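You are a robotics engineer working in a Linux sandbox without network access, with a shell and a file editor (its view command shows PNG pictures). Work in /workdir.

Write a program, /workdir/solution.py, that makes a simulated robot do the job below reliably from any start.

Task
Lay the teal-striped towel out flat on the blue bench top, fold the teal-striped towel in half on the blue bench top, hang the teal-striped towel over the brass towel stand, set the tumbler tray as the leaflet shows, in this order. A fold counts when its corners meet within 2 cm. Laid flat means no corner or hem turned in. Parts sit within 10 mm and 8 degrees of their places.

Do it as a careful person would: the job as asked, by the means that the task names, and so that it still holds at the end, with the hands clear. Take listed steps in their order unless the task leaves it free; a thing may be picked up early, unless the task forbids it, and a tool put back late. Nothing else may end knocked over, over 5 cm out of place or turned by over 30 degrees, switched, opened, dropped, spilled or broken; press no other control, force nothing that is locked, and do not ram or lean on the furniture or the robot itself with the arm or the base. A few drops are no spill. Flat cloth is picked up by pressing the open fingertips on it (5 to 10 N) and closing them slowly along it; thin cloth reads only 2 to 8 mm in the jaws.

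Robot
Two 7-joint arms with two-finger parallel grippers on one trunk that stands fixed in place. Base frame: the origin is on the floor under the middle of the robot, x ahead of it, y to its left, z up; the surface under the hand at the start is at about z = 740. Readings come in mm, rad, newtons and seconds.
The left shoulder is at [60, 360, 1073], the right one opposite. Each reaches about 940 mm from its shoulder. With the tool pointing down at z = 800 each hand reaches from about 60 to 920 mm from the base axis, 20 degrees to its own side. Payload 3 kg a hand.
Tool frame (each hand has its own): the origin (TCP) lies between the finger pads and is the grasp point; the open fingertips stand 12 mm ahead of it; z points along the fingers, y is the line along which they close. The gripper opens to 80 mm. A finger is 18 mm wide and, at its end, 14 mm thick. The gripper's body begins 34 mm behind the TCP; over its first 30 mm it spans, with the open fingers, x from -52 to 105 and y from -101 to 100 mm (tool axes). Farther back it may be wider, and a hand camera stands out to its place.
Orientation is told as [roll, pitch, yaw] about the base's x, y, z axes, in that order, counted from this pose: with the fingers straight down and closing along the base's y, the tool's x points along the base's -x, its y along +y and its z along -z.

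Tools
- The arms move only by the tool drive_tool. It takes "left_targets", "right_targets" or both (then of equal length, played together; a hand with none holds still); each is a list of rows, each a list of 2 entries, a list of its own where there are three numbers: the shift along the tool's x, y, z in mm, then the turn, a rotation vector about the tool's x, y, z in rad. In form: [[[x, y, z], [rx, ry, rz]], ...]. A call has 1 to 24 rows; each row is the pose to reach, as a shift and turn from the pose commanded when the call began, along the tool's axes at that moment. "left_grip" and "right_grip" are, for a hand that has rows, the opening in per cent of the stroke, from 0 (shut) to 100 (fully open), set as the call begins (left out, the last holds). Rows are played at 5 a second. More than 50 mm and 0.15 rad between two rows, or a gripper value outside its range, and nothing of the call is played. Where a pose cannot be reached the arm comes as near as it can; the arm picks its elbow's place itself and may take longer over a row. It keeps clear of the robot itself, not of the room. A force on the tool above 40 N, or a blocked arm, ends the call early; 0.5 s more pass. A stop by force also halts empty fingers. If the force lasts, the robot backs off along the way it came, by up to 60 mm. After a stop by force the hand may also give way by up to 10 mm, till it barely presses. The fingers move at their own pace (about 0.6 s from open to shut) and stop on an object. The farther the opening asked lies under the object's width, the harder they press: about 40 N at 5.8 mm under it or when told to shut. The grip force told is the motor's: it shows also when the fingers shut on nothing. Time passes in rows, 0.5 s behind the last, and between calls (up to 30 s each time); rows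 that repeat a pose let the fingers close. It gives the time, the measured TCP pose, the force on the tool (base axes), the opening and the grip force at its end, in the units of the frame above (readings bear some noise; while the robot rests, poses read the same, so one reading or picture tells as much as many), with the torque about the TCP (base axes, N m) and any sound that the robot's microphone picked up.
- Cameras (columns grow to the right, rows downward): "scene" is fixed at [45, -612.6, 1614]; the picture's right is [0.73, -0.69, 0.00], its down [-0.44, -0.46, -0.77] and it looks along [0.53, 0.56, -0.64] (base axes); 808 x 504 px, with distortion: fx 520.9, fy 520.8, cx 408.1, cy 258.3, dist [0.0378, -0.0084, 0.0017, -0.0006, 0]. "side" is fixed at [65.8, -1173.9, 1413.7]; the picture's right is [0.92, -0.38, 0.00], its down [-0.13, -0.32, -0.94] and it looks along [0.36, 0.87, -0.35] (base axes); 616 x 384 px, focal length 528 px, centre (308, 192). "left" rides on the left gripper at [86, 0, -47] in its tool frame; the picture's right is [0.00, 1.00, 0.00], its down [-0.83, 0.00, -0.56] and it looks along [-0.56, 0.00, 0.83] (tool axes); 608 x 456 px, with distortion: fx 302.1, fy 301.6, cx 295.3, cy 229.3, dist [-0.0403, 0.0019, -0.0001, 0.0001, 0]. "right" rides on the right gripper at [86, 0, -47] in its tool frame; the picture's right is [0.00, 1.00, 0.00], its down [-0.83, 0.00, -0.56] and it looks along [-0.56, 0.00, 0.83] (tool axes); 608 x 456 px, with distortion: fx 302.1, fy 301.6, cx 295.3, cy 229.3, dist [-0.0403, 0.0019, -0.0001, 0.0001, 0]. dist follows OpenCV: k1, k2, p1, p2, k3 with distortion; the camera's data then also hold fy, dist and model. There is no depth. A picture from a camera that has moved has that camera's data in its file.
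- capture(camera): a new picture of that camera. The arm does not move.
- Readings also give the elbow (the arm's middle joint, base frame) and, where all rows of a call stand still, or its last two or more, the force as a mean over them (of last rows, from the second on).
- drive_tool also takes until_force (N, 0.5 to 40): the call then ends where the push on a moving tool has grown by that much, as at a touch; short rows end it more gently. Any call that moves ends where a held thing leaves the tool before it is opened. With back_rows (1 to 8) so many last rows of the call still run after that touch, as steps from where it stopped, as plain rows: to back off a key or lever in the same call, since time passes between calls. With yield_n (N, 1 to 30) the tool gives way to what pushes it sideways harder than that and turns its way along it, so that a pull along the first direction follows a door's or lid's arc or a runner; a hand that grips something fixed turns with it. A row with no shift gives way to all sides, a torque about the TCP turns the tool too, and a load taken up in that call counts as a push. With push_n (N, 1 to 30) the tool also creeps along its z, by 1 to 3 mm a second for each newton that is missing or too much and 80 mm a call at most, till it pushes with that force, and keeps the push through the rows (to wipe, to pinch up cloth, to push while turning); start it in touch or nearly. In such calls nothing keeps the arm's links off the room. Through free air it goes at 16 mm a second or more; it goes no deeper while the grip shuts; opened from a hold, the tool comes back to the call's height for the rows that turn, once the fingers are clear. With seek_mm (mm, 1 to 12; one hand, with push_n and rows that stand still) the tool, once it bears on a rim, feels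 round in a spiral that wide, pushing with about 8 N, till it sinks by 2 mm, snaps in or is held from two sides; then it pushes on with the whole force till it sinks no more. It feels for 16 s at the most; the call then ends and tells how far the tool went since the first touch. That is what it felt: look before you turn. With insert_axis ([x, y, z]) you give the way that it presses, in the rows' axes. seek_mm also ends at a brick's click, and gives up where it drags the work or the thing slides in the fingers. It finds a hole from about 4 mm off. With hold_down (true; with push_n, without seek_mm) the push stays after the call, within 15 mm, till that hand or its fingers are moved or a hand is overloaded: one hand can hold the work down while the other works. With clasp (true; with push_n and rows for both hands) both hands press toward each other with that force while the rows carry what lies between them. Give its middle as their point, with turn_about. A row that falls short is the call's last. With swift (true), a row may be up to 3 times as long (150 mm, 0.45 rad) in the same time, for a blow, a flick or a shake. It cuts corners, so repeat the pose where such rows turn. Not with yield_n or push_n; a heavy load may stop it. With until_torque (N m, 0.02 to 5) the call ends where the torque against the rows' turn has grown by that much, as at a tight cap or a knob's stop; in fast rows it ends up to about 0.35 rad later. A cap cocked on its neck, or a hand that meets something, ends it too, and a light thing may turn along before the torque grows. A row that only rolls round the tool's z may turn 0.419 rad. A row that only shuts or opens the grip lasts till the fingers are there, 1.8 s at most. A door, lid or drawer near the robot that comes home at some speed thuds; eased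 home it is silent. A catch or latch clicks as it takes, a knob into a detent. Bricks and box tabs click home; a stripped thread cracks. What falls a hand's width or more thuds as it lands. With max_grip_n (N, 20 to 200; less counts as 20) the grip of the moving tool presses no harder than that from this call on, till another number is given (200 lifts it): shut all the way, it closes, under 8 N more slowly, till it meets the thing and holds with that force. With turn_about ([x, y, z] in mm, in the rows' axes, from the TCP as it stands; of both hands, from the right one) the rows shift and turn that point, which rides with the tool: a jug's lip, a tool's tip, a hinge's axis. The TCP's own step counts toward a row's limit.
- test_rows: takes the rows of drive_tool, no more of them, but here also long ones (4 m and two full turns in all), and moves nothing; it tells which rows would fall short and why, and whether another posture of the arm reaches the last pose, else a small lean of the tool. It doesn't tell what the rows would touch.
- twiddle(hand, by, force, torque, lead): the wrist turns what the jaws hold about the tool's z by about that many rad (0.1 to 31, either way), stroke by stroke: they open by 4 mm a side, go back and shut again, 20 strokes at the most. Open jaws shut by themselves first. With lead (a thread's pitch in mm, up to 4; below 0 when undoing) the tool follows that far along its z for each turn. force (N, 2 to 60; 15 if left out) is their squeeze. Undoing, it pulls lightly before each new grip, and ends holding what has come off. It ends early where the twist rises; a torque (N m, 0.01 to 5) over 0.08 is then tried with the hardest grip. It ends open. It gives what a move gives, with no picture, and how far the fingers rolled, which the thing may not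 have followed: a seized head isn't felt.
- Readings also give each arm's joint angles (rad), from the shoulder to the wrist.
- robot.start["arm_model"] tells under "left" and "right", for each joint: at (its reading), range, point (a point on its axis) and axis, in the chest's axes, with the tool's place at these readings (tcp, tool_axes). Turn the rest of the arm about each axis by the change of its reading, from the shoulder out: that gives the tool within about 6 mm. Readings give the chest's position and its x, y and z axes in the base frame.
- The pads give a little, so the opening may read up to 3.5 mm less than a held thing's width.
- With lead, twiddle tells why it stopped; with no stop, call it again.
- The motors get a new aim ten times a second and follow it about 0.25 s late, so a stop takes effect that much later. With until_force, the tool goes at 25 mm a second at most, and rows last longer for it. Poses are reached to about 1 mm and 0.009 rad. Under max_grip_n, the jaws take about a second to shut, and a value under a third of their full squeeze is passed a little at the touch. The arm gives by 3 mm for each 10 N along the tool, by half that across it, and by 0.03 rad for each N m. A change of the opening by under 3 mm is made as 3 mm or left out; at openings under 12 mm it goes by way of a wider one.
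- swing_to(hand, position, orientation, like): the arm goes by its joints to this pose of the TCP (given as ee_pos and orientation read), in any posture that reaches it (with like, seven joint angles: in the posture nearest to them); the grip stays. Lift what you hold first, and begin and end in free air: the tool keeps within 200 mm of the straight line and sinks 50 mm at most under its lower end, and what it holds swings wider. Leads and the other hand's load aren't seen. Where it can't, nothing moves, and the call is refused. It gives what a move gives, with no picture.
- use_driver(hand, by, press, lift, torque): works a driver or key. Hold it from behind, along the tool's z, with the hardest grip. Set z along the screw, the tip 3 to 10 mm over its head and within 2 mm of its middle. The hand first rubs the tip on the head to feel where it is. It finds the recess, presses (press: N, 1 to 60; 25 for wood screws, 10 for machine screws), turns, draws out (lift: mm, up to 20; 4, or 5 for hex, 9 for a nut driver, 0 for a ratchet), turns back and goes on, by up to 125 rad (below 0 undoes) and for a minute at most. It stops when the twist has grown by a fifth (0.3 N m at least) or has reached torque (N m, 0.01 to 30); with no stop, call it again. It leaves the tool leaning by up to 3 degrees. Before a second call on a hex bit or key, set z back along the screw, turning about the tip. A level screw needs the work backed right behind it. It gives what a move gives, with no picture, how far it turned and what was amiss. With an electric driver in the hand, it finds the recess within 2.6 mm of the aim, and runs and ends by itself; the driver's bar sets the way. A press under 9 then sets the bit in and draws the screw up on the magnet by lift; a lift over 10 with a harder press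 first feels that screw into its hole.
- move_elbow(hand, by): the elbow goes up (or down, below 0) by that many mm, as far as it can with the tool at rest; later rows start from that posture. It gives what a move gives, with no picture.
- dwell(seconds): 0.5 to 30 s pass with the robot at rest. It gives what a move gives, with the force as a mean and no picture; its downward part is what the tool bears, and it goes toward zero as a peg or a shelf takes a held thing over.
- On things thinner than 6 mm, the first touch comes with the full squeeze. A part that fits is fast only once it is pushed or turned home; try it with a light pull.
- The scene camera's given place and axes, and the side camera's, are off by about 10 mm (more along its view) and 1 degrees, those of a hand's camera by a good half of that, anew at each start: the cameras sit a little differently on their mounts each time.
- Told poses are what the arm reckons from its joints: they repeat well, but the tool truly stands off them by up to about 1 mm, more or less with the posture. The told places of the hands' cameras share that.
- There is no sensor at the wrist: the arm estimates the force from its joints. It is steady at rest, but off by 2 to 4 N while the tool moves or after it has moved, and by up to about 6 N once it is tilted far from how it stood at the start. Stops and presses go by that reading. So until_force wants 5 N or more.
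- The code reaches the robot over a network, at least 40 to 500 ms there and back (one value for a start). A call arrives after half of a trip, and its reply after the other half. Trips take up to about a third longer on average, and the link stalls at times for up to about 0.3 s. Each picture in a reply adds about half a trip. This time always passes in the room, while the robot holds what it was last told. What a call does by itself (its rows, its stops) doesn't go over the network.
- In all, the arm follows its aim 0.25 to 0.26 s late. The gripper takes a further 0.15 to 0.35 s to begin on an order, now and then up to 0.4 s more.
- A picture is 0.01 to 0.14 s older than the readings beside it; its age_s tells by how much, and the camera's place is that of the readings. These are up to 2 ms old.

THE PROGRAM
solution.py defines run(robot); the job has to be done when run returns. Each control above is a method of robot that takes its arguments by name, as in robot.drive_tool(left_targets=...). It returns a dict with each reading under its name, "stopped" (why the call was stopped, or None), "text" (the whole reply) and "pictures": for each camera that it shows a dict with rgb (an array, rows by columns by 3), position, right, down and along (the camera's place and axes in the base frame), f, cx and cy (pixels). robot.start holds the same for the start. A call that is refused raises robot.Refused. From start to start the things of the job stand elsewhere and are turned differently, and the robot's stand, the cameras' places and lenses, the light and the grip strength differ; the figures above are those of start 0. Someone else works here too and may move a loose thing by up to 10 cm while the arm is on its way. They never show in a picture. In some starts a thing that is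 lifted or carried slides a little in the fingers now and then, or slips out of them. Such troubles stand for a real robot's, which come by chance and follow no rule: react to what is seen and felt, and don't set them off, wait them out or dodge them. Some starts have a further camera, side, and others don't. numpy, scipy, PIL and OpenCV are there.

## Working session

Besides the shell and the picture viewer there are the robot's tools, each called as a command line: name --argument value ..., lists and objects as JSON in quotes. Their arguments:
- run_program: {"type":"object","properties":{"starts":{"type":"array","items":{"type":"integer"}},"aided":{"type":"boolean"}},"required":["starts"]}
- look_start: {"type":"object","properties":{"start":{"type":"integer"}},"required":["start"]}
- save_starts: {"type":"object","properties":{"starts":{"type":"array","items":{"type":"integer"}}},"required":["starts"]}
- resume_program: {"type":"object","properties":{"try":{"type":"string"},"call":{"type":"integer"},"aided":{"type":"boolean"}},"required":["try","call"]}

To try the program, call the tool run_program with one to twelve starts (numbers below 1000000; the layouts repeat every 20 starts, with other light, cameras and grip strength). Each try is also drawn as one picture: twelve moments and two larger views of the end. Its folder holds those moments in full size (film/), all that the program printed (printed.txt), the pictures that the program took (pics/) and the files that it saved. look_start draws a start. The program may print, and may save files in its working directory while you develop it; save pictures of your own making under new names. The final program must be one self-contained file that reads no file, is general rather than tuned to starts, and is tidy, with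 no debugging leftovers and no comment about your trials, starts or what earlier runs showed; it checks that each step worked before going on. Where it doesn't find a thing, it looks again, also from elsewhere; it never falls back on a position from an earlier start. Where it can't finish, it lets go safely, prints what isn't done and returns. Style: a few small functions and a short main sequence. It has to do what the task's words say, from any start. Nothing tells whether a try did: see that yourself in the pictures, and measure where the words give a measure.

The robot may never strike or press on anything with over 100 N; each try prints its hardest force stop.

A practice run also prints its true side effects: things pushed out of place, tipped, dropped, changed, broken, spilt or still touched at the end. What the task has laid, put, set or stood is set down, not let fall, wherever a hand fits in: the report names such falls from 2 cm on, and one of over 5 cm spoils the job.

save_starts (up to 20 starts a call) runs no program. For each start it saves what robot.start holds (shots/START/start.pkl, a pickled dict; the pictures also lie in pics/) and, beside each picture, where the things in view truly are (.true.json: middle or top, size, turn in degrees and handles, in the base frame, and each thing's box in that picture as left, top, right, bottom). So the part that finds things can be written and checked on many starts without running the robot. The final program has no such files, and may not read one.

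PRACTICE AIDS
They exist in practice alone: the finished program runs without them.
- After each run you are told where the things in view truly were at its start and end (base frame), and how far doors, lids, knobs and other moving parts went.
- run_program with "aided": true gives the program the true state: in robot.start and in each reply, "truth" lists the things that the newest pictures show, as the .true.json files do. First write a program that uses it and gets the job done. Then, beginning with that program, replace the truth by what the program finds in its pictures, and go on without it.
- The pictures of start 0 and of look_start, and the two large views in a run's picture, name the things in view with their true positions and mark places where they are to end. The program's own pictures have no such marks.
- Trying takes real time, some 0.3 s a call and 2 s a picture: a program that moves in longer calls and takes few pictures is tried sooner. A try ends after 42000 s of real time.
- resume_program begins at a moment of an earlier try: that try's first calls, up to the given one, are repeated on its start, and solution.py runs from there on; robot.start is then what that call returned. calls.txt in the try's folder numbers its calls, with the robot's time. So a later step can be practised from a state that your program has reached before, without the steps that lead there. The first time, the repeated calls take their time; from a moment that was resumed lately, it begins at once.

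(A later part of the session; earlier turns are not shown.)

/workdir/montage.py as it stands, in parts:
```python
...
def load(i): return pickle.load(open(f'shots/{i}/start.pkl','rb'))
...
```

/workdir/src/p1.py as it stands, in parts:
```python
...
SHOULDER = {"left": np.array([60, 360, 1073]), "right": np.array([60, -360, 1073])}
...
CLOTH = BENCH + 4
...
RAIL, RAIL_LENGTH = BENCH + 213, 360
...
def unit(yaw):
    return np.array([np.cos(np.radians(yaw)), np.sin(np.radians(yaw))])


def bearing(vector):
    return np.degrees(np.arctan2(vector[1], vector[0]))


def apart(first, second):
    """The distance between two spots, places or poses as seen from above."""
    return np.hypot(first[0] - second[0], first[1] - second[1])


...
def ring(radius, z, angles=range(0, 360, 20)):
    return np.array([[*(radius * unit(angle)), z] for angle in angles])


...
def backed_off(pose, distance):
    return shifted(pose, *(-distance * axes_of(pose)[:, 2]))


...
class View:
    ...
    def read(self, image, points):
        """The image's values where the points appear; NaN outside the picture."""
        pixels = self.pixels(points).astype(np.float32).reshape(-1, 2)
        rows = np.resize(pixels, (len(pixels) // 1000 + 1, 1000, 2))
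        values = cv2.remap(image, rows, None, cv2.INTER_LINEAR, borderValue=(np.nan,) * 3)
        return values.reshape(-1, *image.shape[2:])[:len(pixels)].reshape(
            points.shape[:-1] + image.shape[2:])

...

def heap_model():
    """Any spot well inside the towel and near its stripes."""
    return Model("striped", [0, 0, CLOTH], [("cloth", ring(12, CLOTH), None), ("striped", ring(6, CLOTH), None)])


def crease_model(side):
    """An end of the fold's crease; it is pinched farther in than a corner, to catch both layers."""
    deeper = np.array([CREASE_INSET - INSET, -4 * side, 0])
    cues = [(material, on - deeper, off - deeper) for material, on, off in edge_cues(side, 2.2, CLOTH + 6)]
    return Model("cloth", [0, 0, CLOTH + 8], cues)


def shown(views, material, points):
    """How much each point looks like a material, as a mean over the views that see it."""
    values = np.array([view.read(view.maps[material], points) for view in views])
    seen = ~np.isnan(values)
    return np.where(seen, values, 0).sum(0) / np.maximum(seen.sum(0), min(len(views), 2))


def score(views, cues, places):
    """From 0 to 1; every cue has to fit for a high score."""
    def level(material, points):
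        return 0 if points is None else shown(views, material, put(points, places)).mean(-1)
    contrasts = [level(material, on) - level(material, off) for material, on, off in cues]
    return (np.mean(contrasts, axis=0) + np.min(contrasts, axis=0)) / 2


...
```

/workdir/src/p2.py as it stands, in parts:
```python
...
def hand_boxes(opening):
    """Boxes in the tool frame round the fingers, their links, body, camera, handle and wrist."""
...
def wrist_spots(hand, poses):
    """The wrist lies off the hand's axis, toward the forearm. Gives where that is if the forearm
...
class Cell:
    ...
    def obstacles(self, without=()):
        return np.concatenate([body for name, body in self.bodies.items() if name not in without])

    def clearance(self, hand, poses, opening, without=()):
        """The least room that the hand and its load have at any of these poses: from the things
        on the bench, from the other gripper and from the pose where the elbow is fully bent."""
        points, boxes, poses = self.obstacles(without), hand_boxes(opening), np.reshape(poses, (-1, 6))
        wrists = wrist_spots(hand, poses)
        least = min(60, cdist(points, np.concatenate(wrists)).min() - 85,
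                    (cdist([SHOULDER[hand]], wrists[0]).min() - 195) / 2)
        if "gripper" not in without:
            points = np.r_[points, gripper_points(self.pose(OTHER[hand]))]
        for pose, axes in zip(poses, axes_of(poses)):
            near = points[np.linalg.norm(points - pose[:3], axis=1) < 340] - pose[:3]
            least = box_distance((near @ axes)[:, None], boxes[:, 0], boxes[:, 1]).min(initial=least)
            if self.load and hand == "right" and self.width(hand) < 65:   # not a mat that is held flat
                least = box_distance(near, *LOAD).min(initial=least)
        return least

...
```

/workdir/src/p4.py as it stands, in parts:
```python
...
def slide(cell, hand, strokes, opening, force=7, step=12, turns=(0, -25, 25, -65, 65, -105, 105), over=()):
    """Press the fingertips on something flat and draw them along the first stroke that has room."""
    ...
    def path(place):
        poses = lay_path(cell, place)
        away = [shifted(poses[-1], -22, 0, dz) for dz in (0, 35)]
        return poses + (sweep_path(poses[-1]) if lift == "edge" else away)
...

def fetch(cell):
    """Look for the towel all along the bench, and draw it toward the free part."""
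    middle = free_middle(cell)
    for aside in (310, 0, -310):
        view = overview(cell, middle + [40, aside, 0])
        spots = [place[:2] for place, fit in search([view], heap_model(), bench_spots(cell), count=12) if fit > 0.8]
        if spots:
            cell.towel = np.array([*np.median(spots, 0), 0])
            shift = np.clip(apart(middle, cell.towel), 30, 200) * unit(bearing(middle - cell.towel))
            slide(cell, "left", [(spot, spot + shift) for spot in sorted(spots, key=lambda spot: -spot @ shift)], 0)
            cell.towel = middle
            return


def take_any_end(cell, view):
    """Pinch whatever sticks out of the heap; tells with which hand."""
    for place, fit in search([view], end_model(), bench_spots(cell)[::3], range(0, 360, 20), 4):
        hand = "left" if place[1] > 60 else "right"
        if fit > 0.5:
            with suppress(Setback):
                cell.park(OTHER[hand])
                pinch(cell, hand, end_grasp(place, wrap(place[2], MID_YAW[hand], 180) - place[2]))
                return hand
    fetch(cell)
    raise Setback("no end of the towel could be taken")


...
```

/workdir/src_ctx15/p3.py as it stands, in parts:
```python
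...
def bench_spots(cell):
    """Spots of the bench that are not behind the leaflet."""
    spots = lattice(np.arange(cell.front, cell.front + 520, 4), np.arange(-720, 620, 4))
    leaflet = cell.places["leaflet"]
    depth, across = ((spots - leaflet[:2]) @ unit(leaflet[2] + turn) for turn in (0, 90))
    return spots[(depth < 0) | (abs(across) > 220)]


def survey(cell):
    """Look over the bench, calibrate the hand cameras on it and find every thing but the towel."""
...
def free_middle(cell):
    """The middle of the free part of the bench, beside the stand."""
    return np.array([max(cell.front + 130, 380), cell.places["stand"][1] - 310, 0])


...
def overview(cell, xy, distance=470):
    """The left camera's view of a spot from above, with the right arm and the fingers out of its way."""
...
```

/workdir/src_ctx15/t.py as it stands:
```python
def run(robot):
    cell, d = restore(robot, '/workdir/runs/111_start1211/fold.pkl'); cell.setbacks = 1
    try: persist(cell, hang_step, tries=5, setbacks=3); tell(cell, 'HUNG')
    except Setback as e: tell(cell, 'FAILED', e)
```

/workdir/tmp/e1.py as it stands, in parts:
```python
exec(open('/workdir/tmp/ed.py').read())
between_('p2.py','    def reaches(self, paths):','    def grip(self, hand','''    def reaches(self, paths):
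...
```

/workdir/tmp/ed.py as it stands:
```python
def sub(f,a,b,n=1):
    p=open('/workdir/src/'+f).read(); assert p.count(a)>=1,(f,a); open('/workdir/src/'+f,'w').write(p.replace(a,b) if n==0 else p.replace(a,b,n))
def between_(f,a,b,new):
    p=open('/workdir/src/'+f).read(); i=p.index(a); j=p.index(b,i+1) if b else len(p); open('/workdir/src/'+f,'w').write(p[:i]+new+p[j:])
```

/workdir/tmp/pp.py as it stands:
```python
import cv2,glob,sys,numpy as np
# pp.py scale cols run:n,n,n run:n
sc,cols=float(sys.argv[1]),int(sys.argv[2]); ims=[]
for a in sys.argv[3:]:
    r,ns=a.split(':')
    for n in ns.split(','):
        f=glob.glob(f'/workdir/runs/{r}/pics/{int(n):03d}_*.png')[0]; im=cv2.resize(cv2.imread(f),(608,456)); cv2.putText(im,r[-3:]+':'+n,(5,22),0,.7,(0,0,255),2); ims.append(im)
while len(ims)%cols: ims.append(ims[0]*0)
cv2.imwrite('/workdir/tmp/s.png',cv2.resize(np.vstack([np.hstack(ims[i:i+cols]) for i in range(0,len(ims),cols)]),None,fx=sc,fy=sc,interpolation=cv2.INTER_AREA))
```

```bash
cd /workdir && cat src/p6.py src/p7.py; cat src/dev.py src/t_job.py src/t.py
```

```text
# ------------------------------------------------------------ setting the tray

HOVER = BENCH + 180                        # the hand looks at a thing from this height
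MAT_REACH, MAT_LEAN = 72, 43               # from the fingers to a held mat's lower edge; its lean
GLASS_GRIP = 63                            # the grip's distance from a glass's mouth
YAWS = sorted(range(-60, 151, 15), key=lambda yaw: abs(yaw - 30))


def glance(cell, xy, distance, yaw):
    """The right camera's slanted view of a spot, if possible along a yaw."""
    ways = [[viewpoint(xy, distance + extra, other, 25, 10)]
            for extra in (0, 120) for other in sorted(YAWS, key=lambda other: abs(other - yaw))]
    cell.go("right", ways, 80, "look at the bench", enough=25)
    return cell.look("right")


def find(cell, name, models, span, taken=()):
    """Look for a thing from one side after another, until a look agrees with its noted place or
    with the look before, and note it anew. Gives the number of the model that fits, and the view."""
    spots, earlier = bench_spots(cell), [cell.places[name]] * len(models)
    spots = spots[np.linalg.norm(spots - cell.places[name][:2], axis=1) < span]
    for spot in taken:
        spots = spots[np.linalg.norm(spots - spot, axis=1) > MAT_RADIUS + 10]
    for look, yaw in enumerate(np.roll([30, 105, -45, 75], -cell.setbacks)):
        view = glance(cell, cell.places[name], 180 + span + 30 * look, yaw)
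        matches = [search([view], model, spots, range(0, 360, 15))[0] for model in models]
        fits = [fit - apart(place, other) / 50 for (place, fit), other in zip(matches, earlier)]
        if max(fits) > 0.48:
            cell.note(name, matches[np.argmax(fits)].place)
            return np.argmax(fits), view
        earlier = [match.place if match.score > 0.5 else other for match, other in zip(matches, earlier)]
    raise Setback("the %s was not found" % name)


def hover_over(cell, poses, opening, name):
    """Bring the hand over the first of the poses that it can go down to; gives that and the view."""
    ways = [[shifted(pose, dz=HOVER - pose[2]), pose] for pose in poses]
    return cell.go("right", ways, opening, "take the " + name, [name], 10)[-1], cell.look("right")


def pick_up(cell, name, pose, width, rise=50):
    cell.move({"right": [shifted(pose, dz=40)]})
    if cell.move({"right": [pose]}, step=3, until_force=8):
        cell.move({"right": [shifted(cell.pose("right"), dz=1.5)]})
    cell.grip("right", 0, max_grip_n=30)
    if abs(cell.width("right") - width) > 4:
        raise Setback("the fingers missed the " + name)
    cell.load, cell.taken_at = name, pose
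    cell.bodies.pop(name, None)
    cell.move({"right": [shifted(pose, dz=rise)]}, step=20)


def set_down(cell, poses, opening):
    """Carry the load to the first of the poses that has room, and lower it until it touches."""
    name = cell.load
    ways = [[shifted(pose, dz=45), pose] for pose in poses]
    pose = cell.go("right", ways, opening, "set the %s down" % name, ["tray"], 10)[-1]
    cell.move({"right": [shifted(pose, dz=20)]}, step=15)
    if not cell.move({"right": [shifted(pose, dz=-20)]}, step=3, until_force=5):
        raise Setback("the %s did not touch down" % name)
    cell.note(name, pose[[0, 1, 5]])
    cell.load = None


def open_and_rise(cell, opening, hand="right"):
    cell.grip(hand, opening)
    pose = backed_off(cell.pose(hand), 40)
    cell.move({hand: [pose, shifted(pose, dz=40)]}, step=20)


def ring_spot(cell, side):
    """The middle of the tray's left (1) or right (-1) ring."""
    tray = cell.places["tray"]
    return tray[:2] + side * RING_OFFSET * unit(wrap(tray[2], 90, 180))


def take_racked_mat(cell):
    """Take a mat out of the rack by its faces; tells whether it did, or found the rack moved."""
    height = MAT_CENTRE + MAT_REACH - MAT_RADIUS
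    for slot in SLOTS:
        place = np.array([*put([[0, slot, 0]], cell.places["rack"])[0, :2], cell.places["rack"][2]])
        poses = [hand_pose(place, height, wrap(place[2], middle, 180)) for middle in (20, 130)]
        pose, view = hover_over(cell, poses, 24, "rack")
        place, fit = locate([view], rim_model(), pose[[0, 1, 5]], 12, 8)
        if fit > 0.5:
            pick_up(cell, "mat", hand_pose(place, height, place[2]), 5, HOVER - height)
            return True
    with suppress(Setback):
        find(cell, "rack", [rack_model(SLOTS), rack_model(SLOTS[:1])], 150)
        return False
    cell.note("mat", cell.places["rack"])
    raise Setback("the rack shows no mat")


def lay_mat(cell, spot):
    """Stand the mat's edge in a ring, leaning, and let it sink flat on the opening fingers."""
    edges = [hand_pose(spot + MAT_RADIUS * unit(yaw + 90 * lean), TRAY_FLOOR + 2, yaw, 0, lean * MAT_LEAN)
             for yaw in YAWS for lean in (1, -1)]
    set_down(cell, [backed_off(edge, MAT_REACH) for edge in edges], 76)
    cell.move({"right": [shifted(cell.pose("right"), dz=1.5)]}, 40, hold=3)
    cell.grip("right", 76)
    cell.move({"right": [backed_off(cell.pose("right"), 24)]}, step=6)
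    cell.move({"right": [shifted(cell.pose("right"), dz=60)]})


def draw_mat_clear(cell, middle):
    """Slide a mat away from the things round it and from the bench's edge."""
    others = np.r_[cell.obstacles(["mat"])[:, :2], [ring_spot(cell, side) for side in (-1, 0, 1)],
                   lattice([cell.front + 10], range(-800, 600, 20))] - middle
    ways = sorted(map(unit, range(0, 360, 20)), key=lambda way: -np.linalg.norm(others - 50 * way, axis=1).min())
    strokes = [(middle + 24 * way, middle + 84 * way) for way in ways[:6]]
    slide(cell, "right", strokes, 0, force=4, step=3, over=["tray", "mat"])


def move_fallen_mat(cell, spot, taken):
    """Take a mat that lies flat by its rim, and put it in a ring."""
    models = [mat_model(BENCH + 6), mat_model(MAT_TOP + 2)]
    try:
        find(cell, "mat", models, 250, taken)
    except Setback:
        del cell.bodies["mat"]
        raise
    place, yaws = cell.places["mat"], YAWS
    offset = min(place[:2] - rod(ring_spot(cell, -1), ring_spot(cell, 1), 20), key=np.linalg.norm)
    if np.linalg.norm(offset) < 75:        # it lies on a rim of the tray, and is taken where it crosses that
        yaws = sorted(YAWS, key=lambda yaw: abs(wrap(yaw - bearing(offset), 0, 180)))
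        yaws = yaws if np.linalg.norm(offset) < 47 else yaws[:4]
        del cell.bodies["tray"]
    try:
        pose, view = hover_over(cell, [hand_pose(place, BENCH + 12, yaw) for yaw in yaws], 80, "mat")
    except OutOfReach:
        return draw_mat_clear(cell, place[:2])
    pose[:2] = max((locate([view], model, place, 15) for model in models), key=lambda match: match.score).place[:2]
    pick_up(cell, "mat", pose, 2 * MAT_RADIUS - 3)
    set_down(cell, [hand_pose(spot, MAT_TOP + 9, yaw) for yaw in YAWS], 80)
    open_and_rise(cell, 80)


def mat_step(cell, side, filled):
    """Tells whether a ring has its mat; if not, does the next thing toward that."""
    view = find(cell, "tray", [tray_model()], 120)[1]
    spot = ring_spot(cell, side)
    place, fit = locate([view], mat_model(MAT_TOP), np.array([*spot, 0]), 24)
    off = apart(spot, place) if fit > 0.45 else np.inf
    if off < 6.5 + min(cell.touch_ups, 2):
        cell.bodies.pop("mat", None)
        return True
    if fit > 0.45:
        cell.note("mat", place)
    if off < 12:
        cell.touch_ups += 1
        slide(cell, "right", [(place[:2], spot)], 0, force=5, step=2, over=["tray", "mat"])
    elif "mat" in cell.bodies:
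        move_fallen_mat(cell, spot, [ring_spot(cell, other) for other in filled])
    elif take_racked_mat(cell):
        lay_mat(cell, spot)
    return False


def stand_up(cell, colour):
    """Pick up a glass that lies on its side and stand it mouth down on a free spot. If the hand
    has no room to lean as that takes, only lay the glass there."""
    def grip_pose(from_mouth, turn, pitch):
        spot = put([[GLASS_HEIGHT / 2 - from_mouth, 0, BENCH + glass_radius(from_mouth)]], cell.places[colour])[0]
        return hand_pose(spot, spot[2], wrap(cell.places[colour][2] + turn, MID_YAW["right"]), pitch)

    upright = {52: -42, -24: 70}           # the hand's pitch with the glass lying, and with it standing
    others = itertools.product((42, 63, 22, 75, 12), (180, 0), (0, 15, -15, 30, 45, 58))
    poses = [grip_pose(*grip) for grip in [(GLASS_GRIP, 180, 52), (GLASS_GRIP, 0, -24), *others]]
    pose = hover_over(cell, poses, 80, colour)[0]
    z, pitch = pose[[2, 4]]
    pick_up(cell, colour, pose, 2 * (z - BENCH), 150 if pitch in upright else 60)
    if pitch in upright:
        z, pitch = BENCH + GLASS_GRIP, upright[pitch]
    free = lattice(cell.front + np.array([220, 140]), cell.places["tray"][1] + np.array([260, 340, 180]), YAWS[::2])
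    set_down(cell, [hand_pose(place, z, place[2], pitch) for place in free], 80)
    open_and_rise(cell, 80)


def glass_step(cell, colour, side):
    """Tells whether a glass stands on its mat; if not, does the next thing toward that."""
    find(cell, "tray", [tray_model()], 120)
    models = [lying_model(colour), standing_model(colour, BENCH), standing_model(colour, MAT_TOP)]
    if find(cell, colour, models, 160)[0] == 0:
        return stand_up(cell, colour)
    spot = ring_spot(cell, side)
    floor = MAT_TOP if apart(cell.places[colour], spot) < 45 else BENCH
    pitch = np.interp(apart(spot, SHOULDER["right"]), [215, 275], [30, 15])
    poses = [hand_pose(cell.places[colour], floor + GLASS_GRIP, yaw, pitch) for yaw in YAWS]
    pose, view = hover_over(cell, poses, 80, colour)
    place, fit = locate([view], standing_model(colour, floor), pose[[0, 1, 5]], 15, 16)
    if fit < 0.55:
        raise Setback("the %s glass has been moved" % colour)
    if apart(place, spot) < 6:
        cell.note(colour, place)
        return True
    pick_up(cell, colour, hand_pose(place, pose[2], pose[5], pitch), 50)
    set_down(cell, [hand_pose(spot, MAT_TOP + GLASS_GRIP, yaw, pitch) for yaw in YAWS], 72)
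    return open_and_rise(cell, 72)


# -------------------------------------------------------------------- the job

def put_back(cell):
    """After a setback: set down what the right hand still holds, if possible where it stood,
    or note where it fell."""
    if cell.width("right") > 2:
        with suppress(Setback):
            return set_down(cell, [cell.taken_at], 72)
    pose = cell.pose("right")
    cell.note(cell.load, pose[[0, 1, 5]])
    cell.load = None
    if cell.width("right") > 2:
        cell.move({"right": [shifted(pose, dz=BENCH - pose[2])]}, step=5, until_force=6)


def let_go(cell):
    cell.state.update(cell.robot.dwell(seconds=2))  # fingers that have lost their hold shut meanwhile
    with suppress(Setback):
        put_back(cell) if cell.load else lay_down(cell)
    for hand in HANDS:
        if cell.pose(hand)[2] < HOVER - 40 or hand in cell.pinching:
            with suppress(Setback):
                open_and_rise(cell, min(cell.width(hand) + 22, 80), hand)
    cell.pinching.clear()


def persist(cell, step, *args, tries=10, setbacks=5):
    """Repeat a step until it tells that its work is done."""
    reason, most = "it kept coming out wrong", cell.setbacks + setbacks
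    for _ in range(tries):
        try:
            if step(cell, *args):
                return
        except (Setback, cell.robot.Refused) as setback:
            FAILED(cell, setback)
            reason, cell.setbacks = setback, cell.setbacks + 1
            let_go(cell)
            if cell.setbacks >= most:
                break
    raise Setback(reason)


def towel_steps(cell):
    """If a later step spoils the towel's shape, all three begin anew."""
    cell.lower_corners = None
    persist(cell, flat_step, tries=20)
    CHECKPOINT(cell, "flat")
    persist(cell, fold_step, setbacks=3)
    CHECKPOINT(cell, "fold")
    persist(cell, hang_step, tries=5, setbacks=3)
    CHECKPOINT(cell, "hang")
    return True


def set_tray(cell):
    """A mat in each ring, the green glass on the left one and the brown glass on the right."""
    for side, filled in ((-1, []), (1, [-1])):
        cell.touch_ups = 0
        persist(cell, mat_step, side, filled, tries=14, setbacks=7)
    cell.bodies["rack"] = put(rack_shape(()), cell.places["rack"])
    with suppress(Setback):                # the brown glass may have to make room first
        persist(cell, glass_step, "green", 1)
    persist(cell, glass_step, "brown", -1)
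    persist(cell, glass_step, "green", 1)


def run(robot):
    cell = Cell(robot)
    to_do = ["lay the towel flat, fold it and hang it", "set the tumbler tray"]
    try:
        persist(cell, survey)
        CHECKPOINT(cell, "survey")
        persist(cell, towel_steps, tries=5, setbacks=40)
        to_do.pop(0)
        cell.park("left")
        set_tray(cell)
        to_do.pop(0)
        if not hangs(cell):
            to_do.append("hang the towel")
            raise Setback("it has slid off the rail")
        print("The job is done.")
    except Setback as reason:
        let_go(cell)
        print("Not done: %s (%s)." % ("; ".join(to_do), reason))


# ---- dev
import time, pickle, traceback, json
JOINTS = open('joints.txt', 'w')
np.set_printoptions(precision=0, suppress=True, linewidth=200)
LOG = open('log.txt', 'w')
def say(cell, *a):
    print('[%5.1f]' % cell.state['time_s'], *a, file=LOG, flush=True)
def tell(cell, *a):
    say(cell, *a); print('[%5.1f]' % cell.state['time_s'], *a)
DEBUG = say
def truth(cell, rep):
    for t in rep.get('truth') or []:
        if 'own_corners' in t: say(cell, 'TRUTH', t['own_corners'], t['lies_open'], t['top_z'])
def snap(cell, *cams):
    for c in cams:
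        if c == 'side' and 'side' not in cell.cams: c = 'scene'
        truth(cell, cell.robot.capture(camera=c))
def traced(name, before=(), after=(), show=True):
    f = globals()[name]
    def g(cell, *a, **k):
        snap(cell, *before); t = time.process_time()
        r = f(cell, *a, **k)
        if show: say(cell, name, *[x for x in a if isinstance(x, str)], '' if r is None or isinstance(r, (View, dict)) else r, 'L', cell.pose('left'), cell.width('left'), 'R', cell.pose('right'), cell.width('right'), 'cpu %.1f' % (time.process_time() - t))
        snap(cell, *[a[0] if c == 'hand' else c for c in after])
        return r
    globals()[name] = g
_locate = locate
def locate(views, model, guess, span, turn=0):
    m = _locate(views, model, guess, span, turn); print('    locate', model.material, np.array(guess), span, '->', np.array2string(m.place, precision=1), '%.2f' % m.score, file=LOG, flush=True); return m
def dump(cell, tag, **extra):
    pickle.dump(dict(mounts=cell.mounts, tints=cell.tints, places=cell.places, bodies=cell.bodies, front=cell.front, towel=cell.towel, shapes=cell.shapes, **extra), open(tag + '.pkl', 'wb'))
    say(cell, 'CHECKPOINT', tag)
class Spy:
    def __init__(self, robot): self._r = robot; self.start = robot.start; self.Refused = robot.Refused
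    def __getattr__(self, n):
        f = getattr(self._r, n)
        def g(**k):
            r = f(**k)
            if n == 'test_rows' and 'short' in r['text']: print('    no reach:', r['text'][:260].replace('\n', ' '), file=LOG, flush=True)
            if n == 'drive_tool' and (r['stopped'] or 'sound' in r['text'].lower() or 'heard' in r['text'].lower()): print('    [%.1f] stop/sound:' % r['time_s'], r['stopped'], [l for l in r['text'].split('\n') if 'sound' in l.lower() or 'heard' in l.lower()], file=LOG, flush=True)
            if n in ('drive_tool', 'move_elbow', 'swing_to', 'dwell'):
                where = '>'.join(f.name for f in traceback.extract_stack() if f.filename.endswith('solution.py') and f.name not in ('g', 'run', 'persist', 'towel_steps', 'set_tray', 'move'))
                odd = [l for l in r['text'].split('\n') if not l.startswith(('time_s', 'left_', 'right_', 'chest', 'stops so far', 'stopped in', 'left joints allow', 'right joints allow')) and l.strip()]
                print(json.dumps(dict(t=r['time_s'], n=n, where=where, odd=odd, **{h: [np.array(r[h + p]).tolist() for p in ('_joint angles', '_ee_pos', '_orientation', '_elbow')] for h in HANDS})), file=JOINTS, flush=True)
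                if odd: print('    [%.1f] ODD' % r['time_s'], where, odd, file=LOG, flush=True)
                if any('lean' in l for l in odd): print('[%.1f] LEANT' % r['time_s'], where, odd)
            if n in ('drive_tool', 'move_elbow', 'swing_to'):
                for h in HANDS:
                    e, t = np.array(r[h + '_elbow']) - SHOULDER[h], np.array(r[h + '_ee_pos']) - SHOULDER[h]
                    off = e[:2] @ unit(bearing(t) + 90)
                    if POSTURE[0] or abs(off) > 130 and (h + '_targets' in k or k.get('hand') == h): print('    [%.1f] posture' % r['time_s'], n[:4], h, np.array(r[h + '_ee_pos']), np.degrees(r[h + '_orientation']), 'off %.0f' % off, np.round(r[h + '_joint angles'], 1).tolist(), file=LOG, flush=True)
            if r.get('time_s', 0) > LIMIT[0]: raise RuntimeError('dev time limit')
            return r
        return g
POSTURE, LIMIT = [0], [1500]
def make_cell(robot):
    cell = Cell(Spy(robot)); cell.cams = list(robot.start.get('pictures', {}))
    return cell
def failed(cell, e):
    tb = [f.name for f in traceback.extract_tb(e.__traceback__) if f.name != 'g']
    tell(cell, 'SETBACK', str(e)[:120], '>'.join(tb[1:])); say(cell, traceback.format_exc()); snap(cell, 'side', 'left', 'right')
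_search = search
def search(views, model, spots, yaws=(0,), count=1):
    m = _search(views, model, spots, yaws, count)
    if len(yaws) == 24: print('    search', model.material, '->', np.array2string(m[0].place, precision=1), '%.2f' % m[0].score, file=LOG, flush=True)
    return m
def restore(robot, f):
    cell = make_cell(robot); d = pickle.load(open(f, 'rb')) if isinstance(f, str) else f
    for k in 'mounts tints places bodies front shapes towel'.split():
        if k in d: setattr(cell, k, d[k])
    cell.shapes['tray'] = tray_shape(); cell.note('tray', cell.places['tray']); cell.shapes.setdefault('mat', ring(MAT_RADIUS, BENCH + 6)); cell.cams = ['side']
    return cell, d
FAILED = failed
def CHECKPOINT(cell, tag):
    dump(cell, tag); snap(cell, 'side')
_init = Cell.__init__
def _spy_init(self, robot):
    _init(self, robot if isinstance(robot, Spy) else Spy(robot)); self.cams = list(robot.start.get('pictures', {}))
Cell.__init__ = _spy_init
_run = run
def run(robot):
    try: _run(robot)
    except Exception as e:
        print(traceback.format_exc(), file=LOG, flush=True); print('CRASH', repr(e)[:150], [(f.name, f.lineno) for f in traceback.extract_tb(e.__traceback__)][-4:])
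def look_hem(cell):
    S = cell.places['stand']
    ways = [[shifted(viewpoint(S[:2], d, yaw, tilt), dz=120)] for tilt in (70, 60, 50) for d in (290, 260) for yaw in (-90, -70, -55)]
    try: cell.go('left', ways, 0, 'x', enough=30)
    except Setback as e: return say(cell, 'no hem look', e)
    v = cell.look('left')
    up, across = np.meshgrid(np.arange(240, 30, -.5), np.arange(190, -190, -.5), indexing='ij')
    P = put(np.column_stack([across.ravel(), 0 * up.ravel() + 15, BENCH + up.ravel()]), S).reshape(*up.shape, 3)
    cv2.imwrite('hem.png', np.nan_to_num(v.read(v.rgb.astype('f4'), P)).astype('u1')[..., ::-1])
    say(cell, 'hem look', cell.pose('left')); cell.park('left')
for n in 'plan_flat pinch slide trail spread put_down lay_down untuck smooth take_any_end take_near_edge hem_shift plan_fold pick_up set_down lay_mat stand_up'.split(): traced(n)
_set_tray = set_tray
def set_tray(cell):
    tell(cell, 'towel done', cell.lifts, cell.setbacks); _set_tray(cell); tell(cell, 'tray done', cell.setbacks)
for n in 'fetch pinch slide trail spread put_down lay_down take_any_end'.split(): traced(n)
def run(robot):
    cell, d = restore(robot, '/workdir/runs/%s/fold.pkl' % RUN); cell.lifts = ['corners']
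    cell.move(split([shifted(cell.poses(), dz=-85)]))
    for hand in ORDER:
        with suppress(Setback): open_and_rise(cell, 30, hand)
    cell.towel = free_middle(cell); LIMIT[0] = cell.state['time_s'] + 200
    try: persist(cell, flat_step, tries=20); tell(cell, 'FLAT')
    except Exception as e: tell(cell, 'END', repr(e))
RUN, ORDER = '124_start1421', HANDS
```

```bash
cd /workdir && cat tmp/hh4.py | head -30; cat > tmp/br.py <<'E'
import glob, json, pickle, os, numpy as np
res=[]
for d in sorted(glob.glob('runs/1[0-2][0-9]_*')):
    if not os.path.exists(d+'/joints.txt') or not os.path.exists(d+'/survey.pkl'): continue
    S=pickle.load(open(d+'/survey.pkl','rb'))['places']['stand']
    best=(1e9,)
    for l in open(d+'/joints.txt'):
        r=json.loads(l)
        for h in ('left','right'):
            p=r[h][1]
            if p[2]<953-40: best=min(best,(S[1]-p[1],r['where'][-50:],np.round(p).tolist()))
    res.append((best,d))
res.sort()
for r in res[:14]: print(r)
print(len(res))
E
python3 tmp/br.py; ls runs/125_start1421 runs/125_start1421/pics | head -60
```

```text
exec(open('/workdir/tmp/rv.py').read())
def dist(a,b):
    B=hand_boxes(40); return box_distance(((gripper_points(b)-a[:3])@axes_of(a))[:,None],B[:,0],B[:,1]).min()
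best={}
for f in sorted(glob.glob(f'/workdir/runs/{sys.argv[1]}/joints.txt')):
    prev=None
    for l in open(f):
        d=json.loads(l); P=np.array([np.r_[d[h][1],np.degrees(d[h][2])] for h in HANDS]); P[:,5]=wrap(P[:,5],np.array([-65,65]))
        if prev is not None:
            mv=np.abs(P-prev).max(1)>4
            if mv.sum()==1 and np.linalg.norm(P[0,:3]-P[1,:3])<480:
                i=mv.argmax(); w=d['where']; w=w.split('>')[0]+'..'+'>'.join(w.split('>')[-4:])
                best.setdefault(w,[]).append((round(dist(P[i],P[1-i])),HANDS[i],f.split('/')[-2].replace('start',''),d['t']))
        prev=P
for w,v in sorted(best.items(),key=lambda kv:min(kv[1]))[:20]: print(w,len(v),sorted(v)[:3])
((np.float64(-142.42791306823506), '_step>lay_anew>take_diagonal>take_any_end>pinch>go', [459.0, 552.0, 856.0]), 'runs/124_start1413')
((np.float64(38.37277907895242), 'flat_step>lay_anew>pinch_loose>slide>touch_down', [496.0, 421.0, 761.0]), 'runs/124_start1409')
((np.float64(54.318454644037445), 'flat_step>touch_up>smooth>slide>press', [268.0, 405.0, 758.0]), 'runs/109_start1229')
((np.float64(56.36633500350132), 'flat_step>touch_up>smooth>slide>press', [684.0, 352.0, 758.0]), 'runs/111_start1201')
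((np.float64(58.49868744639912), 'flat_step>touch_up>smooth>slide>press', [689.0, 351.0, 759.0]), 'runs/124_start1421')
((np.float64(59.741127394126295), 'flat_step>touch_up>slide_clear>slide>press', [582.0, 351.0, 759.0]), 'runs/113_start1301')
((np.float64(61.41529345405286), 'gonal>take_any_end>pinch>close_on>touch_down>press', [594.0, 398.0, 758.0]), 'runs/111_start1211')
((np.float64(62.75184867441669), 'flat_step>touch_up>slide_clear>slide>press', [481.0, 397.0, 758.0]), 'runs/124_start1417')
((np.float64(65.41909379993632), 'flat_step>touch_up>slide_clear>slide>press', [441.0, 344.0, 758.0]), 'runs/113_start1300')
((np.float64(65.78924730534686), 'flat_step>touch_up>smooth>slide>press', [315.0, 345.0, 758.0]), 'runs/124_start1400')
((np.float64(66.99226396574215), 'flat_step>lay_anew>release', [312.0, 392.0, 771.0]), 'runs/113_start1309')
((np.float64(67.14044336674499), 'flat_step>lay_anew>release', [310.0, 394.0, 773.0]), 'runs/111_start1209')
((np.float64(67.44103541262194), 'flat_step>lay_anew>release', [272.0, 195.0, 771.0]), 'runs/113_start1306')
((np.float64(67.78333501137413), 'flat_step>lay_anew>release', [292.0, 194.0, 772.0]), 'runs/109_start1225')
48
runs/125_start1421:
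calls.txt
film
film.png
joints.txt
log.txt
pics
printed.txt
solution.py

runs/125_start1421/pics:
207_left.json
207_left.png
214_left.json
214_left.png
217_left.json
217_left.png
220_left.json
220_left.png
223_left.json
223_left.png
244_left.json
244_left.png
247_side.json
247_side.png
248_left.json
248_left.png
249_right.json
249_right.png
255_left.json
255_left.png
262_left.json
262_left.png
269_left.json
269_left.png
272_left.json
272_left.png
276_left.json
276_left.png
279_left.json
279_left.png
293_left.json
293_left.png
297_side.json
297_side.png
298_left.json
298_left.png
299_right.json
299_right.png
305_left.json
305_left.png
315_left.json
315_left.png
319_left.json
319_left.png
322_left.json
322_left.png
325_left.json
325_left.png
328_left.json
```

```bash
cd /workdir && cp -r src src_ctx16 && python3 - <<'E'
exec(open('/workdir/tmp/ed.py').read())
sub('p2.py','''        """The least room that the hand and its load have at any of these poses: from the things
        on the bench, from the other gripper and from the pose where the elbow is fully bent."""
        points, boxes, poses = self.obstacles(without), hand_boxes(opening), np.reshape(poses, (-1, 6))
        wrists = wrist_spots(hand, poses)
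        least = min(60, cdist(points, np.concatenate(wrists)).min() - 85,
                    (cdist([SHOULDER[hand]], wrists[0]).min() - 195) / 2)
''','''        """The least room that the hand and its load have at any of these poses: from the things
        on the bench, from the other gripper, from the pose where the elbow is fully bent and from
        the space low behind the rail, where the forearm would lie on the stand."""
        points, boxes, poses = self.obstacles(without), hand_boxes(opening), np.reshape(poses, (-1, 6))
        wrists = wrist_spots(hand, poses)
        least = min(cdist(points, np.concatenate(wrists)).min() - 85,
                    (cdist([SHOULDER[hand]], wrists[0]).min() - 195) / 2,
                    (self.places["stand"][1] - poses[poses[:, 2] < RAIL - 40, 1]).min(initial=60))
''')
between_('p4.py','def fetch(cell):','def take_any_end','''def fetch(cell):
    """Look for the towel all along the bench, and draw it toward the free part."""
    middle, spots = free_middle(cell), bench_spots(cell)[::11]
    cues = [("cloth", ring(10, CLOTH), None), ("striped", ring(5, CLOTH), None)]
    for aside in (310, 0, -310):
        view = overview(cell, middle + [40, aside, 0])
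        cloth = spots[score([view], cues, np.c_[spots, np.zeros(len(spots))]) > 0.85]
        if len(cloth):
            way = middle[:2] - np.median(cloth, 0)
            shift = np.clip(np.linalg.norm(way), 30, 200) * unit(bearing(way))
            cell.towel = middle
            return slide(cell, "left", [(spot, spot + shift) for spot in cloth[np.argsort(-cloth @ way)[:36:3]]], 0)


''')
between_('p1.py','def heap_model():','def crease_model','')
E
cat tmp/ed.py; grep -n "def fetch" -A22 src/p4.py; grep -n "def end_model" -A12 src/p1.py; ./make.sh src/dev.py src/t.py
```

```text
def sub(f,a,b,n=1):
    p=open('/workdir/src/'+f).read(); assert p.count(a)>=1,(f,a); open('/workdir/src/'+f,'w').write(p.replace(a,b) if n==0 else p.replace(a,b,n))
def between_(f,a,b,new):
    p=open('/workdir/src/'+f).read(); i=p.index(a); j=p.index(b,i+1) if b else len(p); open('/workdir/src/'+f,'w').write(p[:i]+new+p[j:])
335:def fetch(cell):
336-    """Look for the towel all along the bench, and draw it toward the free part."""
337-    middle, spots = free_middle(cell), bench_spots(cell)[::11]
338-    cues = [("cloth", ring(10, CLOTH), None), ("striped", ring(5, CLOTH), None)]
339-    for aside in (310, 0, -310):
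340-        view = overview(cell, middle + [40, aside, 0])
341-        cloth = spots[score([view], cues, np.c_[spots, np.zeros(len(spots))]) > 0.85]
342-        if len(cloth):
343-            way = middle[:2] - np.median(cloth, 0)
344-            shift = np.clip(np.linalg.norm(way), 30, 200) * unit(bearing(way))
345-            cell.towel = middle
346-            return slide(cell, "left", [(spot, spot + shift) for spot in cloth[np.argsort(-cloth @ way)[:36:3]]], 0)
347-
348-
349-def take_any_end(cell, view):
350-    """Pinch whatever sticks out of the heap; tells with which hand."""
351-    for place, fit in search([view], end_model(), bench_spots(cell)[::3], range(0, 360, 20), 4):
352-        hand = "left" if place[1] > 60 else "right"
353-        if fit > 0.5:
354-            with suppress(Setback):
355-                cell.park(OTHER[hand])
356-                pinch(cell, hand, end_grasp(place, wrap(place[2], MID_YAW[hand], 180) - place[2]))
357-                return hand
352:def end_model():
353-    """Any end that sticks out of a heap, against its x."""
354-    beside = np.r_[ring(30, CLOTH, range(60, 301, 20)), ring(42, CLOTH, range(120, 241, 20))]
355-    return Model("striped", [20, 0, CLOTH], [("cloth", lattice((-16, -8, 4, 20), (-3, 3), [CLOTH]), beside)])
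356-
357-
358-def crease_model(side):
359-    """An end of the fold's crease; it is pinched farther in than a corner, to catch both layers."""
360-    deeper = np.array([CREASE_INSET - INSET, -4 * side, 0])
361-    cues = [(material, on - deeper, off - deeper) for material, on, off in edge_cues(side, 2.2, CLOTH + 6)]
362-    return Model("cloth", [0, 0, CLOTH + 8], cues)
363-
364-
1911 solution.py
```

resume_program --try "124_start1421" --call 165

```text
start 1421: the program ran to its end; ended at 416 s after 171 calls; force stops 0; side effects: none; picture: runs/126_start1421/film.png
truly, at the start (base frame, mm): 
truly, at the end (base frame, mm): 
[290.7] SETBACK there is no room to slide it flat_step>lay_anew>take_diagonal>take_any_end>fetch>slide>go>choose
[320.4] SETBACK there is no room to slide it flat_step>lay_anew>take_diagonal>take_any_end>fetch>slide>go>choose
[350.6] SETBACK there is no room to slide it flat_step>lay_anew>take_diagonal>take_any_end>fetch>slide>go>choose
[380.2] SETBACK there is no room to slide it flat_step>lay_anew>take_diagonal>take_any_end>fetch>slide>go>choose
[412.0] SETBACK there is no room to slide it flat_step>lay_anew>take_diagonal>take_any_end>fetch>slide>go>choose
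[415.8] END Setback(OutOfReach('there is no room to slide it'))
```

```bash
cd /workdir && head -40 runs/126_start1421/log.txt | cut -c1-220; ls runs/126_start1421/pics | head -12; python3 tmp/pp.py 1 3 126_start1421:$(ls runs/126_start1421/pics | grep png | head -5 | cut -d_ -f1 | tr '\n' ',' | sed 's/,$//')
```

```text
    locate teal [ 496.  199. -102.] 240 -> [0. 0. 0.] 0.00
    locate teal [ 496.  199. -102.] 240 -> [0. 0. 0.] 0.00
    locate teal [496.  -1.  78.] 240 -> [0. 0. 0.] 0.00
    locate teal [496.  -1.  78.] 240 -> [0. 0. 0.] 0.00
    locate teal [ 496.  199. -102.] 240 -> [0. 0. 0.] 0.00
    locate teal [ 496.  199. -102.] 240 -> [0. 0. 0.] 0.00
    locate teal [496.  -1.  78.] 240 -> [0. 0. 0.] 0.00
    locate teal [496.  -1.  78.] 240 -> [0. 0. 0.] 0.00
[268.8] flat [0, 0, 0, 0] [0. 0. 0. 0.] [0. 0. 0. 0. 0. 0. 0. 0.]
    locate teal [545. 115. 109.] 50 -> [0. 0. 0.] 0.00
    locate striped [545. 115. 109.] 70 -> [0. 0. 0.] 0.00
    locate teal [714. 117. 126.] 50 -> [0. 0. 0.] 0.00
    locate striped [714. 117. 126.] 70 -> [0. 0. 0.] 0.00
    locate teal [368. 907. 276.] 50 -> [0. 0. 0.] 0.00
    locate striped [368. 907. 276.] 70 -> [0. 0. 0.] 0.00
    locate teal [478. 850. 270.] 50 -> [0. 0. 0.] 0.00
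    locate striped [478. 850. 270.] 70 -> [0. 0. 0.] 0.00
    locate teal [407. 101.  88.] 50 -> [0. 0. 0.] 0.00
    locate striped [407. 101.  88.] 70 -> [0. 0. 0.] 0.00
    locate teal [ 592. -685.   61.] 50 -> [0. 0. 0.] 0.00
    locate striped [ 592. -685.   61.] 70 -> [0. 0. 0.] 0.00
    locate teal [329. 899. 282.] 50 -> [0. 0. 0.] 0.00
    locate striped [329. 899. 282.] 70 -> [0. 0. 0.] 0.00
    locate teal [213. 693. 318.] 50 -> [0. 0. 0.] 0.00
    locate striped [213. 693. 318.] 70 -> [0. 0. 0.] 0.00
[290.7] SETBACK there is no room to slide it flat_step>lay_anew>take_diagonal>take_any_end>fetch>slide>go>choose
[290.7] Traceback (most recent call last):
  File "solution.py", line 1753, in persist
    if step(cell, *args):
       ~~~~^^^^^^^^^^^^^
  File "solution.py", line 1283, in flat_step
    return lay_anew(cell, view)
  File "solution.py", line 1260, in lay_anew
    take_diagonal(cell, view)
    ~~~~~~~~~~~~~^^^^^^^^^^^^
  File "solution.py", line 1149, in take_diagonal
    hand = take_any_end(cell, view)
  File "solution.py", line 1829, in g
    r = f(cell, *a, **k)
  File "solution.py", line 1133, in take_any_end
208_left.json
208_left.png
231_left.json
231_left.png
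234_side.json
234_side.png
236_left.json
236_left.png
237_right.json
237_right.png
243_left.json
243_left.png
```

```bash
cd /workdir && cat tmp/pp.py
```

```text
import cv2,glob,sys,numpy as np
# pp.py scale cols run:n,n,n run:n
sc,cols=float(sys.argv[1]),int(sys.argv[2]); ims=[]
for a in sys.argv[3:]:
    r,ns=a.split(':')
    for n in ns.split(','):
        f=glob.glob(f'/workdir/runs/{r}/pics/{int(n):03d}_*.png')[0]; im=cv2.resize(cv2.imread(f),(608,456)); cv2.putText(im,r[-3:]+':'+n,(5,22),0,.7,(0,0,255),2); ims.append(im)
while len(ims)%cols: ims.append(ims[0]*0)
cv2.imwrite('/workdir/tmp/s.png',cv2.resize(np.vstack([np.hstack(ims[i:i+cols]) for i in range(0,len(ims),cols)]),None,fx=sc,fy=sc,interpolation=cv2.INTER_AREA))
```

View /workdir/runs/126_start1421/pics/231_left.png

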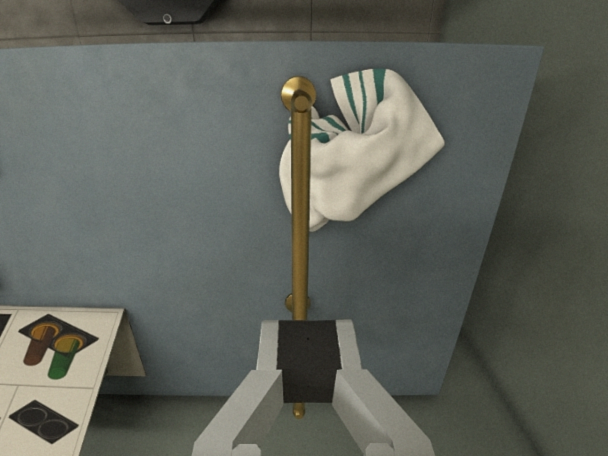

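```bash
cd /workdir && cat > tmp/br.py <<'E'
exec(open('/workdir/tmp/rv.py').read())
import os
res=[]
for d in sorted(glob.glob('/workdir/runs/*_*')):
    if not os.path.exists(d+'/joints.txt') or not os.path.exists(d+'/survey.pkl'): continue
    S=pickle.load(open(d+'/survey.pkl','rb'))['places']['stand']
    best=(1e9,)
    for l in open(d+'/joints.txt'):
        r=json.loads(l)
        for h in ('left','right'):
            p=np.r_[r[h][1],np.degrees(r[h][2])]
            if p[2]<953-40: best=min(best,(round(S[1]-backed_off(p,150)[1]),r['where'][-50:],np.round(p).tolist()))
    res.append((best,d))
res.sort()
for r in res[:10]: print(r)
print(len(res))
E
python3 tmp/br.py
```

```text
((-168, '_step>lay_anew>take_diagonal>take_any_end>pinch>go', [472.0, 531.0, 846.0, 0.0, 30.0, 40.0]), '/workdir/runs/124_start1413')
((111, 'flat_step>touch_up>smooth>slide>touch_down', [628.0, 372.0, 758.0, -0.0, 15.0, -40.0]), '/workdir/runs/124_start1409')
((115, 'flat_step>lay_anew>pinch_loose>pinch>go', [376.0, 357.0, 756.0, -0.0, 10.0, -32.0]), '/workdir/runs/113_start1312')
((115, 'flat_step>touch_up>smooth>slide>press', [485.0, 329.0, 758.0, 0.0, 15.0, -65.0]), '/workdir/runs/111_start1203')
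((117, '_step>lay_anew>take_diagonal>take_any_end>pinch>go', [600.0, 293.0, 855.0, 0.0, 0.0, -81.0]), '/workdir/runs/124_start1403')
((119, 'flat_step>touch_up>smooth>slide>press', [268.0, 405.0, 758.0, 0.0, 42.0, -40.0]), '/workdir/runs/109_start1229')
((128, 'flat_step>touch_up>slide_clear>slide>press', [582.0, 351.0, 759.0, 0.0, 30.0, -65.0]), '/workdir/runs/113_start1301')
((128, 'flat_step>touch_up>smooth>slide>press', [358.0, 368.0, 758.0, 0.0, 15.0, -65.0]), '/workdir/runs/109_start1212')
((130, 'flat_step>lay_anew>pinch_loose>slide>touch_down', [291.0, 394.0, 761.0, -0.0, 42.0, -40.0]), '/workdir/runs/111_start1211')
((130, 'flat_step>touch_up>smooth>slide>press', [515.0, 315.0, 758.0, 1.0, 15.0, -65.0]), '/workdir/runs/109_start1223')
48
```

```bash
cd /workdir && python3 - <<'E'
exec(open('/workdir/tmp/ed.py').read())
sub('p2.py','''(self.places["stand"][1] - poses[poses[:, 2] < RAIL - 40, 1]).min(initial=60))''','''(self.places["stand"][1] - wrists[0][poses[:, 2] < RAIL - 40, 1]).min(initial=60))''')
between_('p4.py','def fetch(cell):','def take_any_end','''def fetch(cell):
    """Look for the towel all along the bench, and draw it toward the free part."""
    cell.towel, spots = free_middle(cell), bench_spots(cell)[::11]
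    for aside in (310, 0, -310):
        view = overview(cell, cell.towel + [40, aside, 0])
        cloth, striped = (shown([view], material, ring(8, CLOTH) + np.pad(spots, [(0, 0), (0, 1)])[:, None]).min(1)
                          > 0.7 for material in ("cloth", "striped"))
        if np.sum(cloth & striped) > 3:
            heap = np.median(spots[cloth & striped], 0)
            shift = np.clip(apart(heap, cell.towel), 30, 200) * unit(bearing(cell.towel[:2] - heap))
            starts = sorted((spot for spot in spots[cloth] if apart(spot, heap) < 200), key=lambda spot: -spot @ shift)
            return slide(cell, "left", [(start, start + shift) for start in starts[:36:3]], 0)


''')
E
awk 'length>120' src/p*.py; ./make.sh src/dev.py src/t.py
```

```text
1911 solution.py
```

resume_program --try "124_start1421" --call 165

```text
start 1421: the program ran to its end; ended at 438 s after 217 calls; force stops 0; side effects: none; picture: runs/127_start1421/film.png
truly, at the start (base frame, mm): 
truly, at the end (base frame, mm): 
[295.6] SETBACK no end of the towel could be taken flat_step>lay_anew>take_diagonal>take_any_end
[330.3] SETBACK no end of the towel could be taken flat_step>lay_anew>take_diagonal>take_any_end
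[364.7] SETBACK no end of the towel could be taken flat_step>lay_anew>take_diagonal>take_any_end
[398.9] SETBACK no end of the towel could be taken flat_step>lay_anew>take_diagonal>take_any_end
[434.0] SETBACK no end of the towel could be taken flat_step>lay_anew>take_diagonal>take_any_end
[437.6] END Setback(Setback('no end of the towel could be taken'))
```

```bash
cd /workdir && grep -v "locate\|File\|^    [a-z~]\|^$" runs/127_start1421/log.txt | cut -c1-220 | head -30
```

```text
[268.7] flat [0, 0, 0, 0] [0. 0. 0. 0.] [0. 0. 0. 0. 0. 0. 0. 0.]
[295.6] fetch  L [ 492. -211. 1134.    0.    9.    0.] 0.0 R [ 420. -450. 1121.   -0.    0.   33.] 79.8 cpu 0.3
[295.6] SETBACK no end of the towel could be taken flat_step>lay_anew>take_diagonal>take_any_end
[295.6] Traceback (most recent call last):
       ~~~~^^^^^^^^^^^^^
<run_path>.Setback: no end of the towel could be taken
[299.2] lay_down  L [ 492. -210. 1134.    0.    9.    0.] 0.0 R [ 420. -450. 1120.   -0.    0.   32.] 79.8 cpu 0.0
[302.8] flat [0, 0, 0, 0] [0. 0. 0. 0.] [0. 0. 0. 0. 0. 0. 0. 0.]
[330.3] fetch  L [ 490. -210. 1134.    0.    9.   -0.] 0.0 R [ 420. -450. 1120.    0.    0.   32.] 79.8 cpu 0.3
[330.3] SETBACK no end of the towel could be taken flat_step>lay_anew>take_diagonal>take_any_end
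[330.3] Traceback (most recent call last):
       ~~~~^^^^^^^^^^^^^
<run_path>.Setback: no end of the towel could be taken
[333.9] lay_down  L [ 490. -210. 1134.    0.    9.   -0.] 0.0 R [ 420. -450. 1120.    0.    0.   32.] 79.8 cpu 0.0
[338.3] flat [0, 0, 0, 0] [0. 0. 0. 0.] [0. 0. 0. 0. 0. 0. 0. 0.]
[364.7] fetch  L [ 446. -210. 1126.    0.    2.    1.] 0.0 R [ 420. -450. 1119.    0.    0.   32.] 79.8 cpu 0.3
[364.7] SETBACK no end of the towel could be taken flat_step>lay_anew>take_diagonal>take_any_end
[364.7] Traceback (most recent call last):
       ~~~~^^^^^^^^^^^^^
<run_path>.Setback: no end of the towel could be taken
[368.3] lay_down  L [ 446. -210. 1126.    0.    2.    0.] 0.0 R [ 420. -450. 1119.    0.    0.   32.] 79.8 cpu 0.0
[371.9] flat [0, 0, 0, 0] [0. 0. 0. 0.] [0. 0. 0. 0. 0. 0. 0. 0.]
[398.9] fetch  L [ 492. -210. 1136.    0.    9.    0.] 0.0 R [ 420. -450. 1120.    0.    0.   32.] 79.8 cpu 0.3
[398.9] SETBACK no end of the towel could be taken flat_step>lay_anew>take_diagonal>take_any_end
[398.9] Traceback (most recent call last):
       ~~~~^^^^^^^^^^^^^
<run_path>.Setback: no end of the towel could be taken
[402.4] lay_down  L [ 492. -210. 1136.    0.    9.    0.] 0.0 R [ 420. -450. 1120.    0.    0.   32.] 79.8 cpu 0.0
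[406.8] flat [0, 0, 0, 0] [0. 0. 0. 0.] [0. 0. 0. 0. 0. 0. 0. 0.]
[434.0] fetch  L [ 492. -211. 1135.   -0.    9.    0.] 0.0 R [ 420. -450. 1120.    0.    0.   32.] 79.8 cpu 0.3
```

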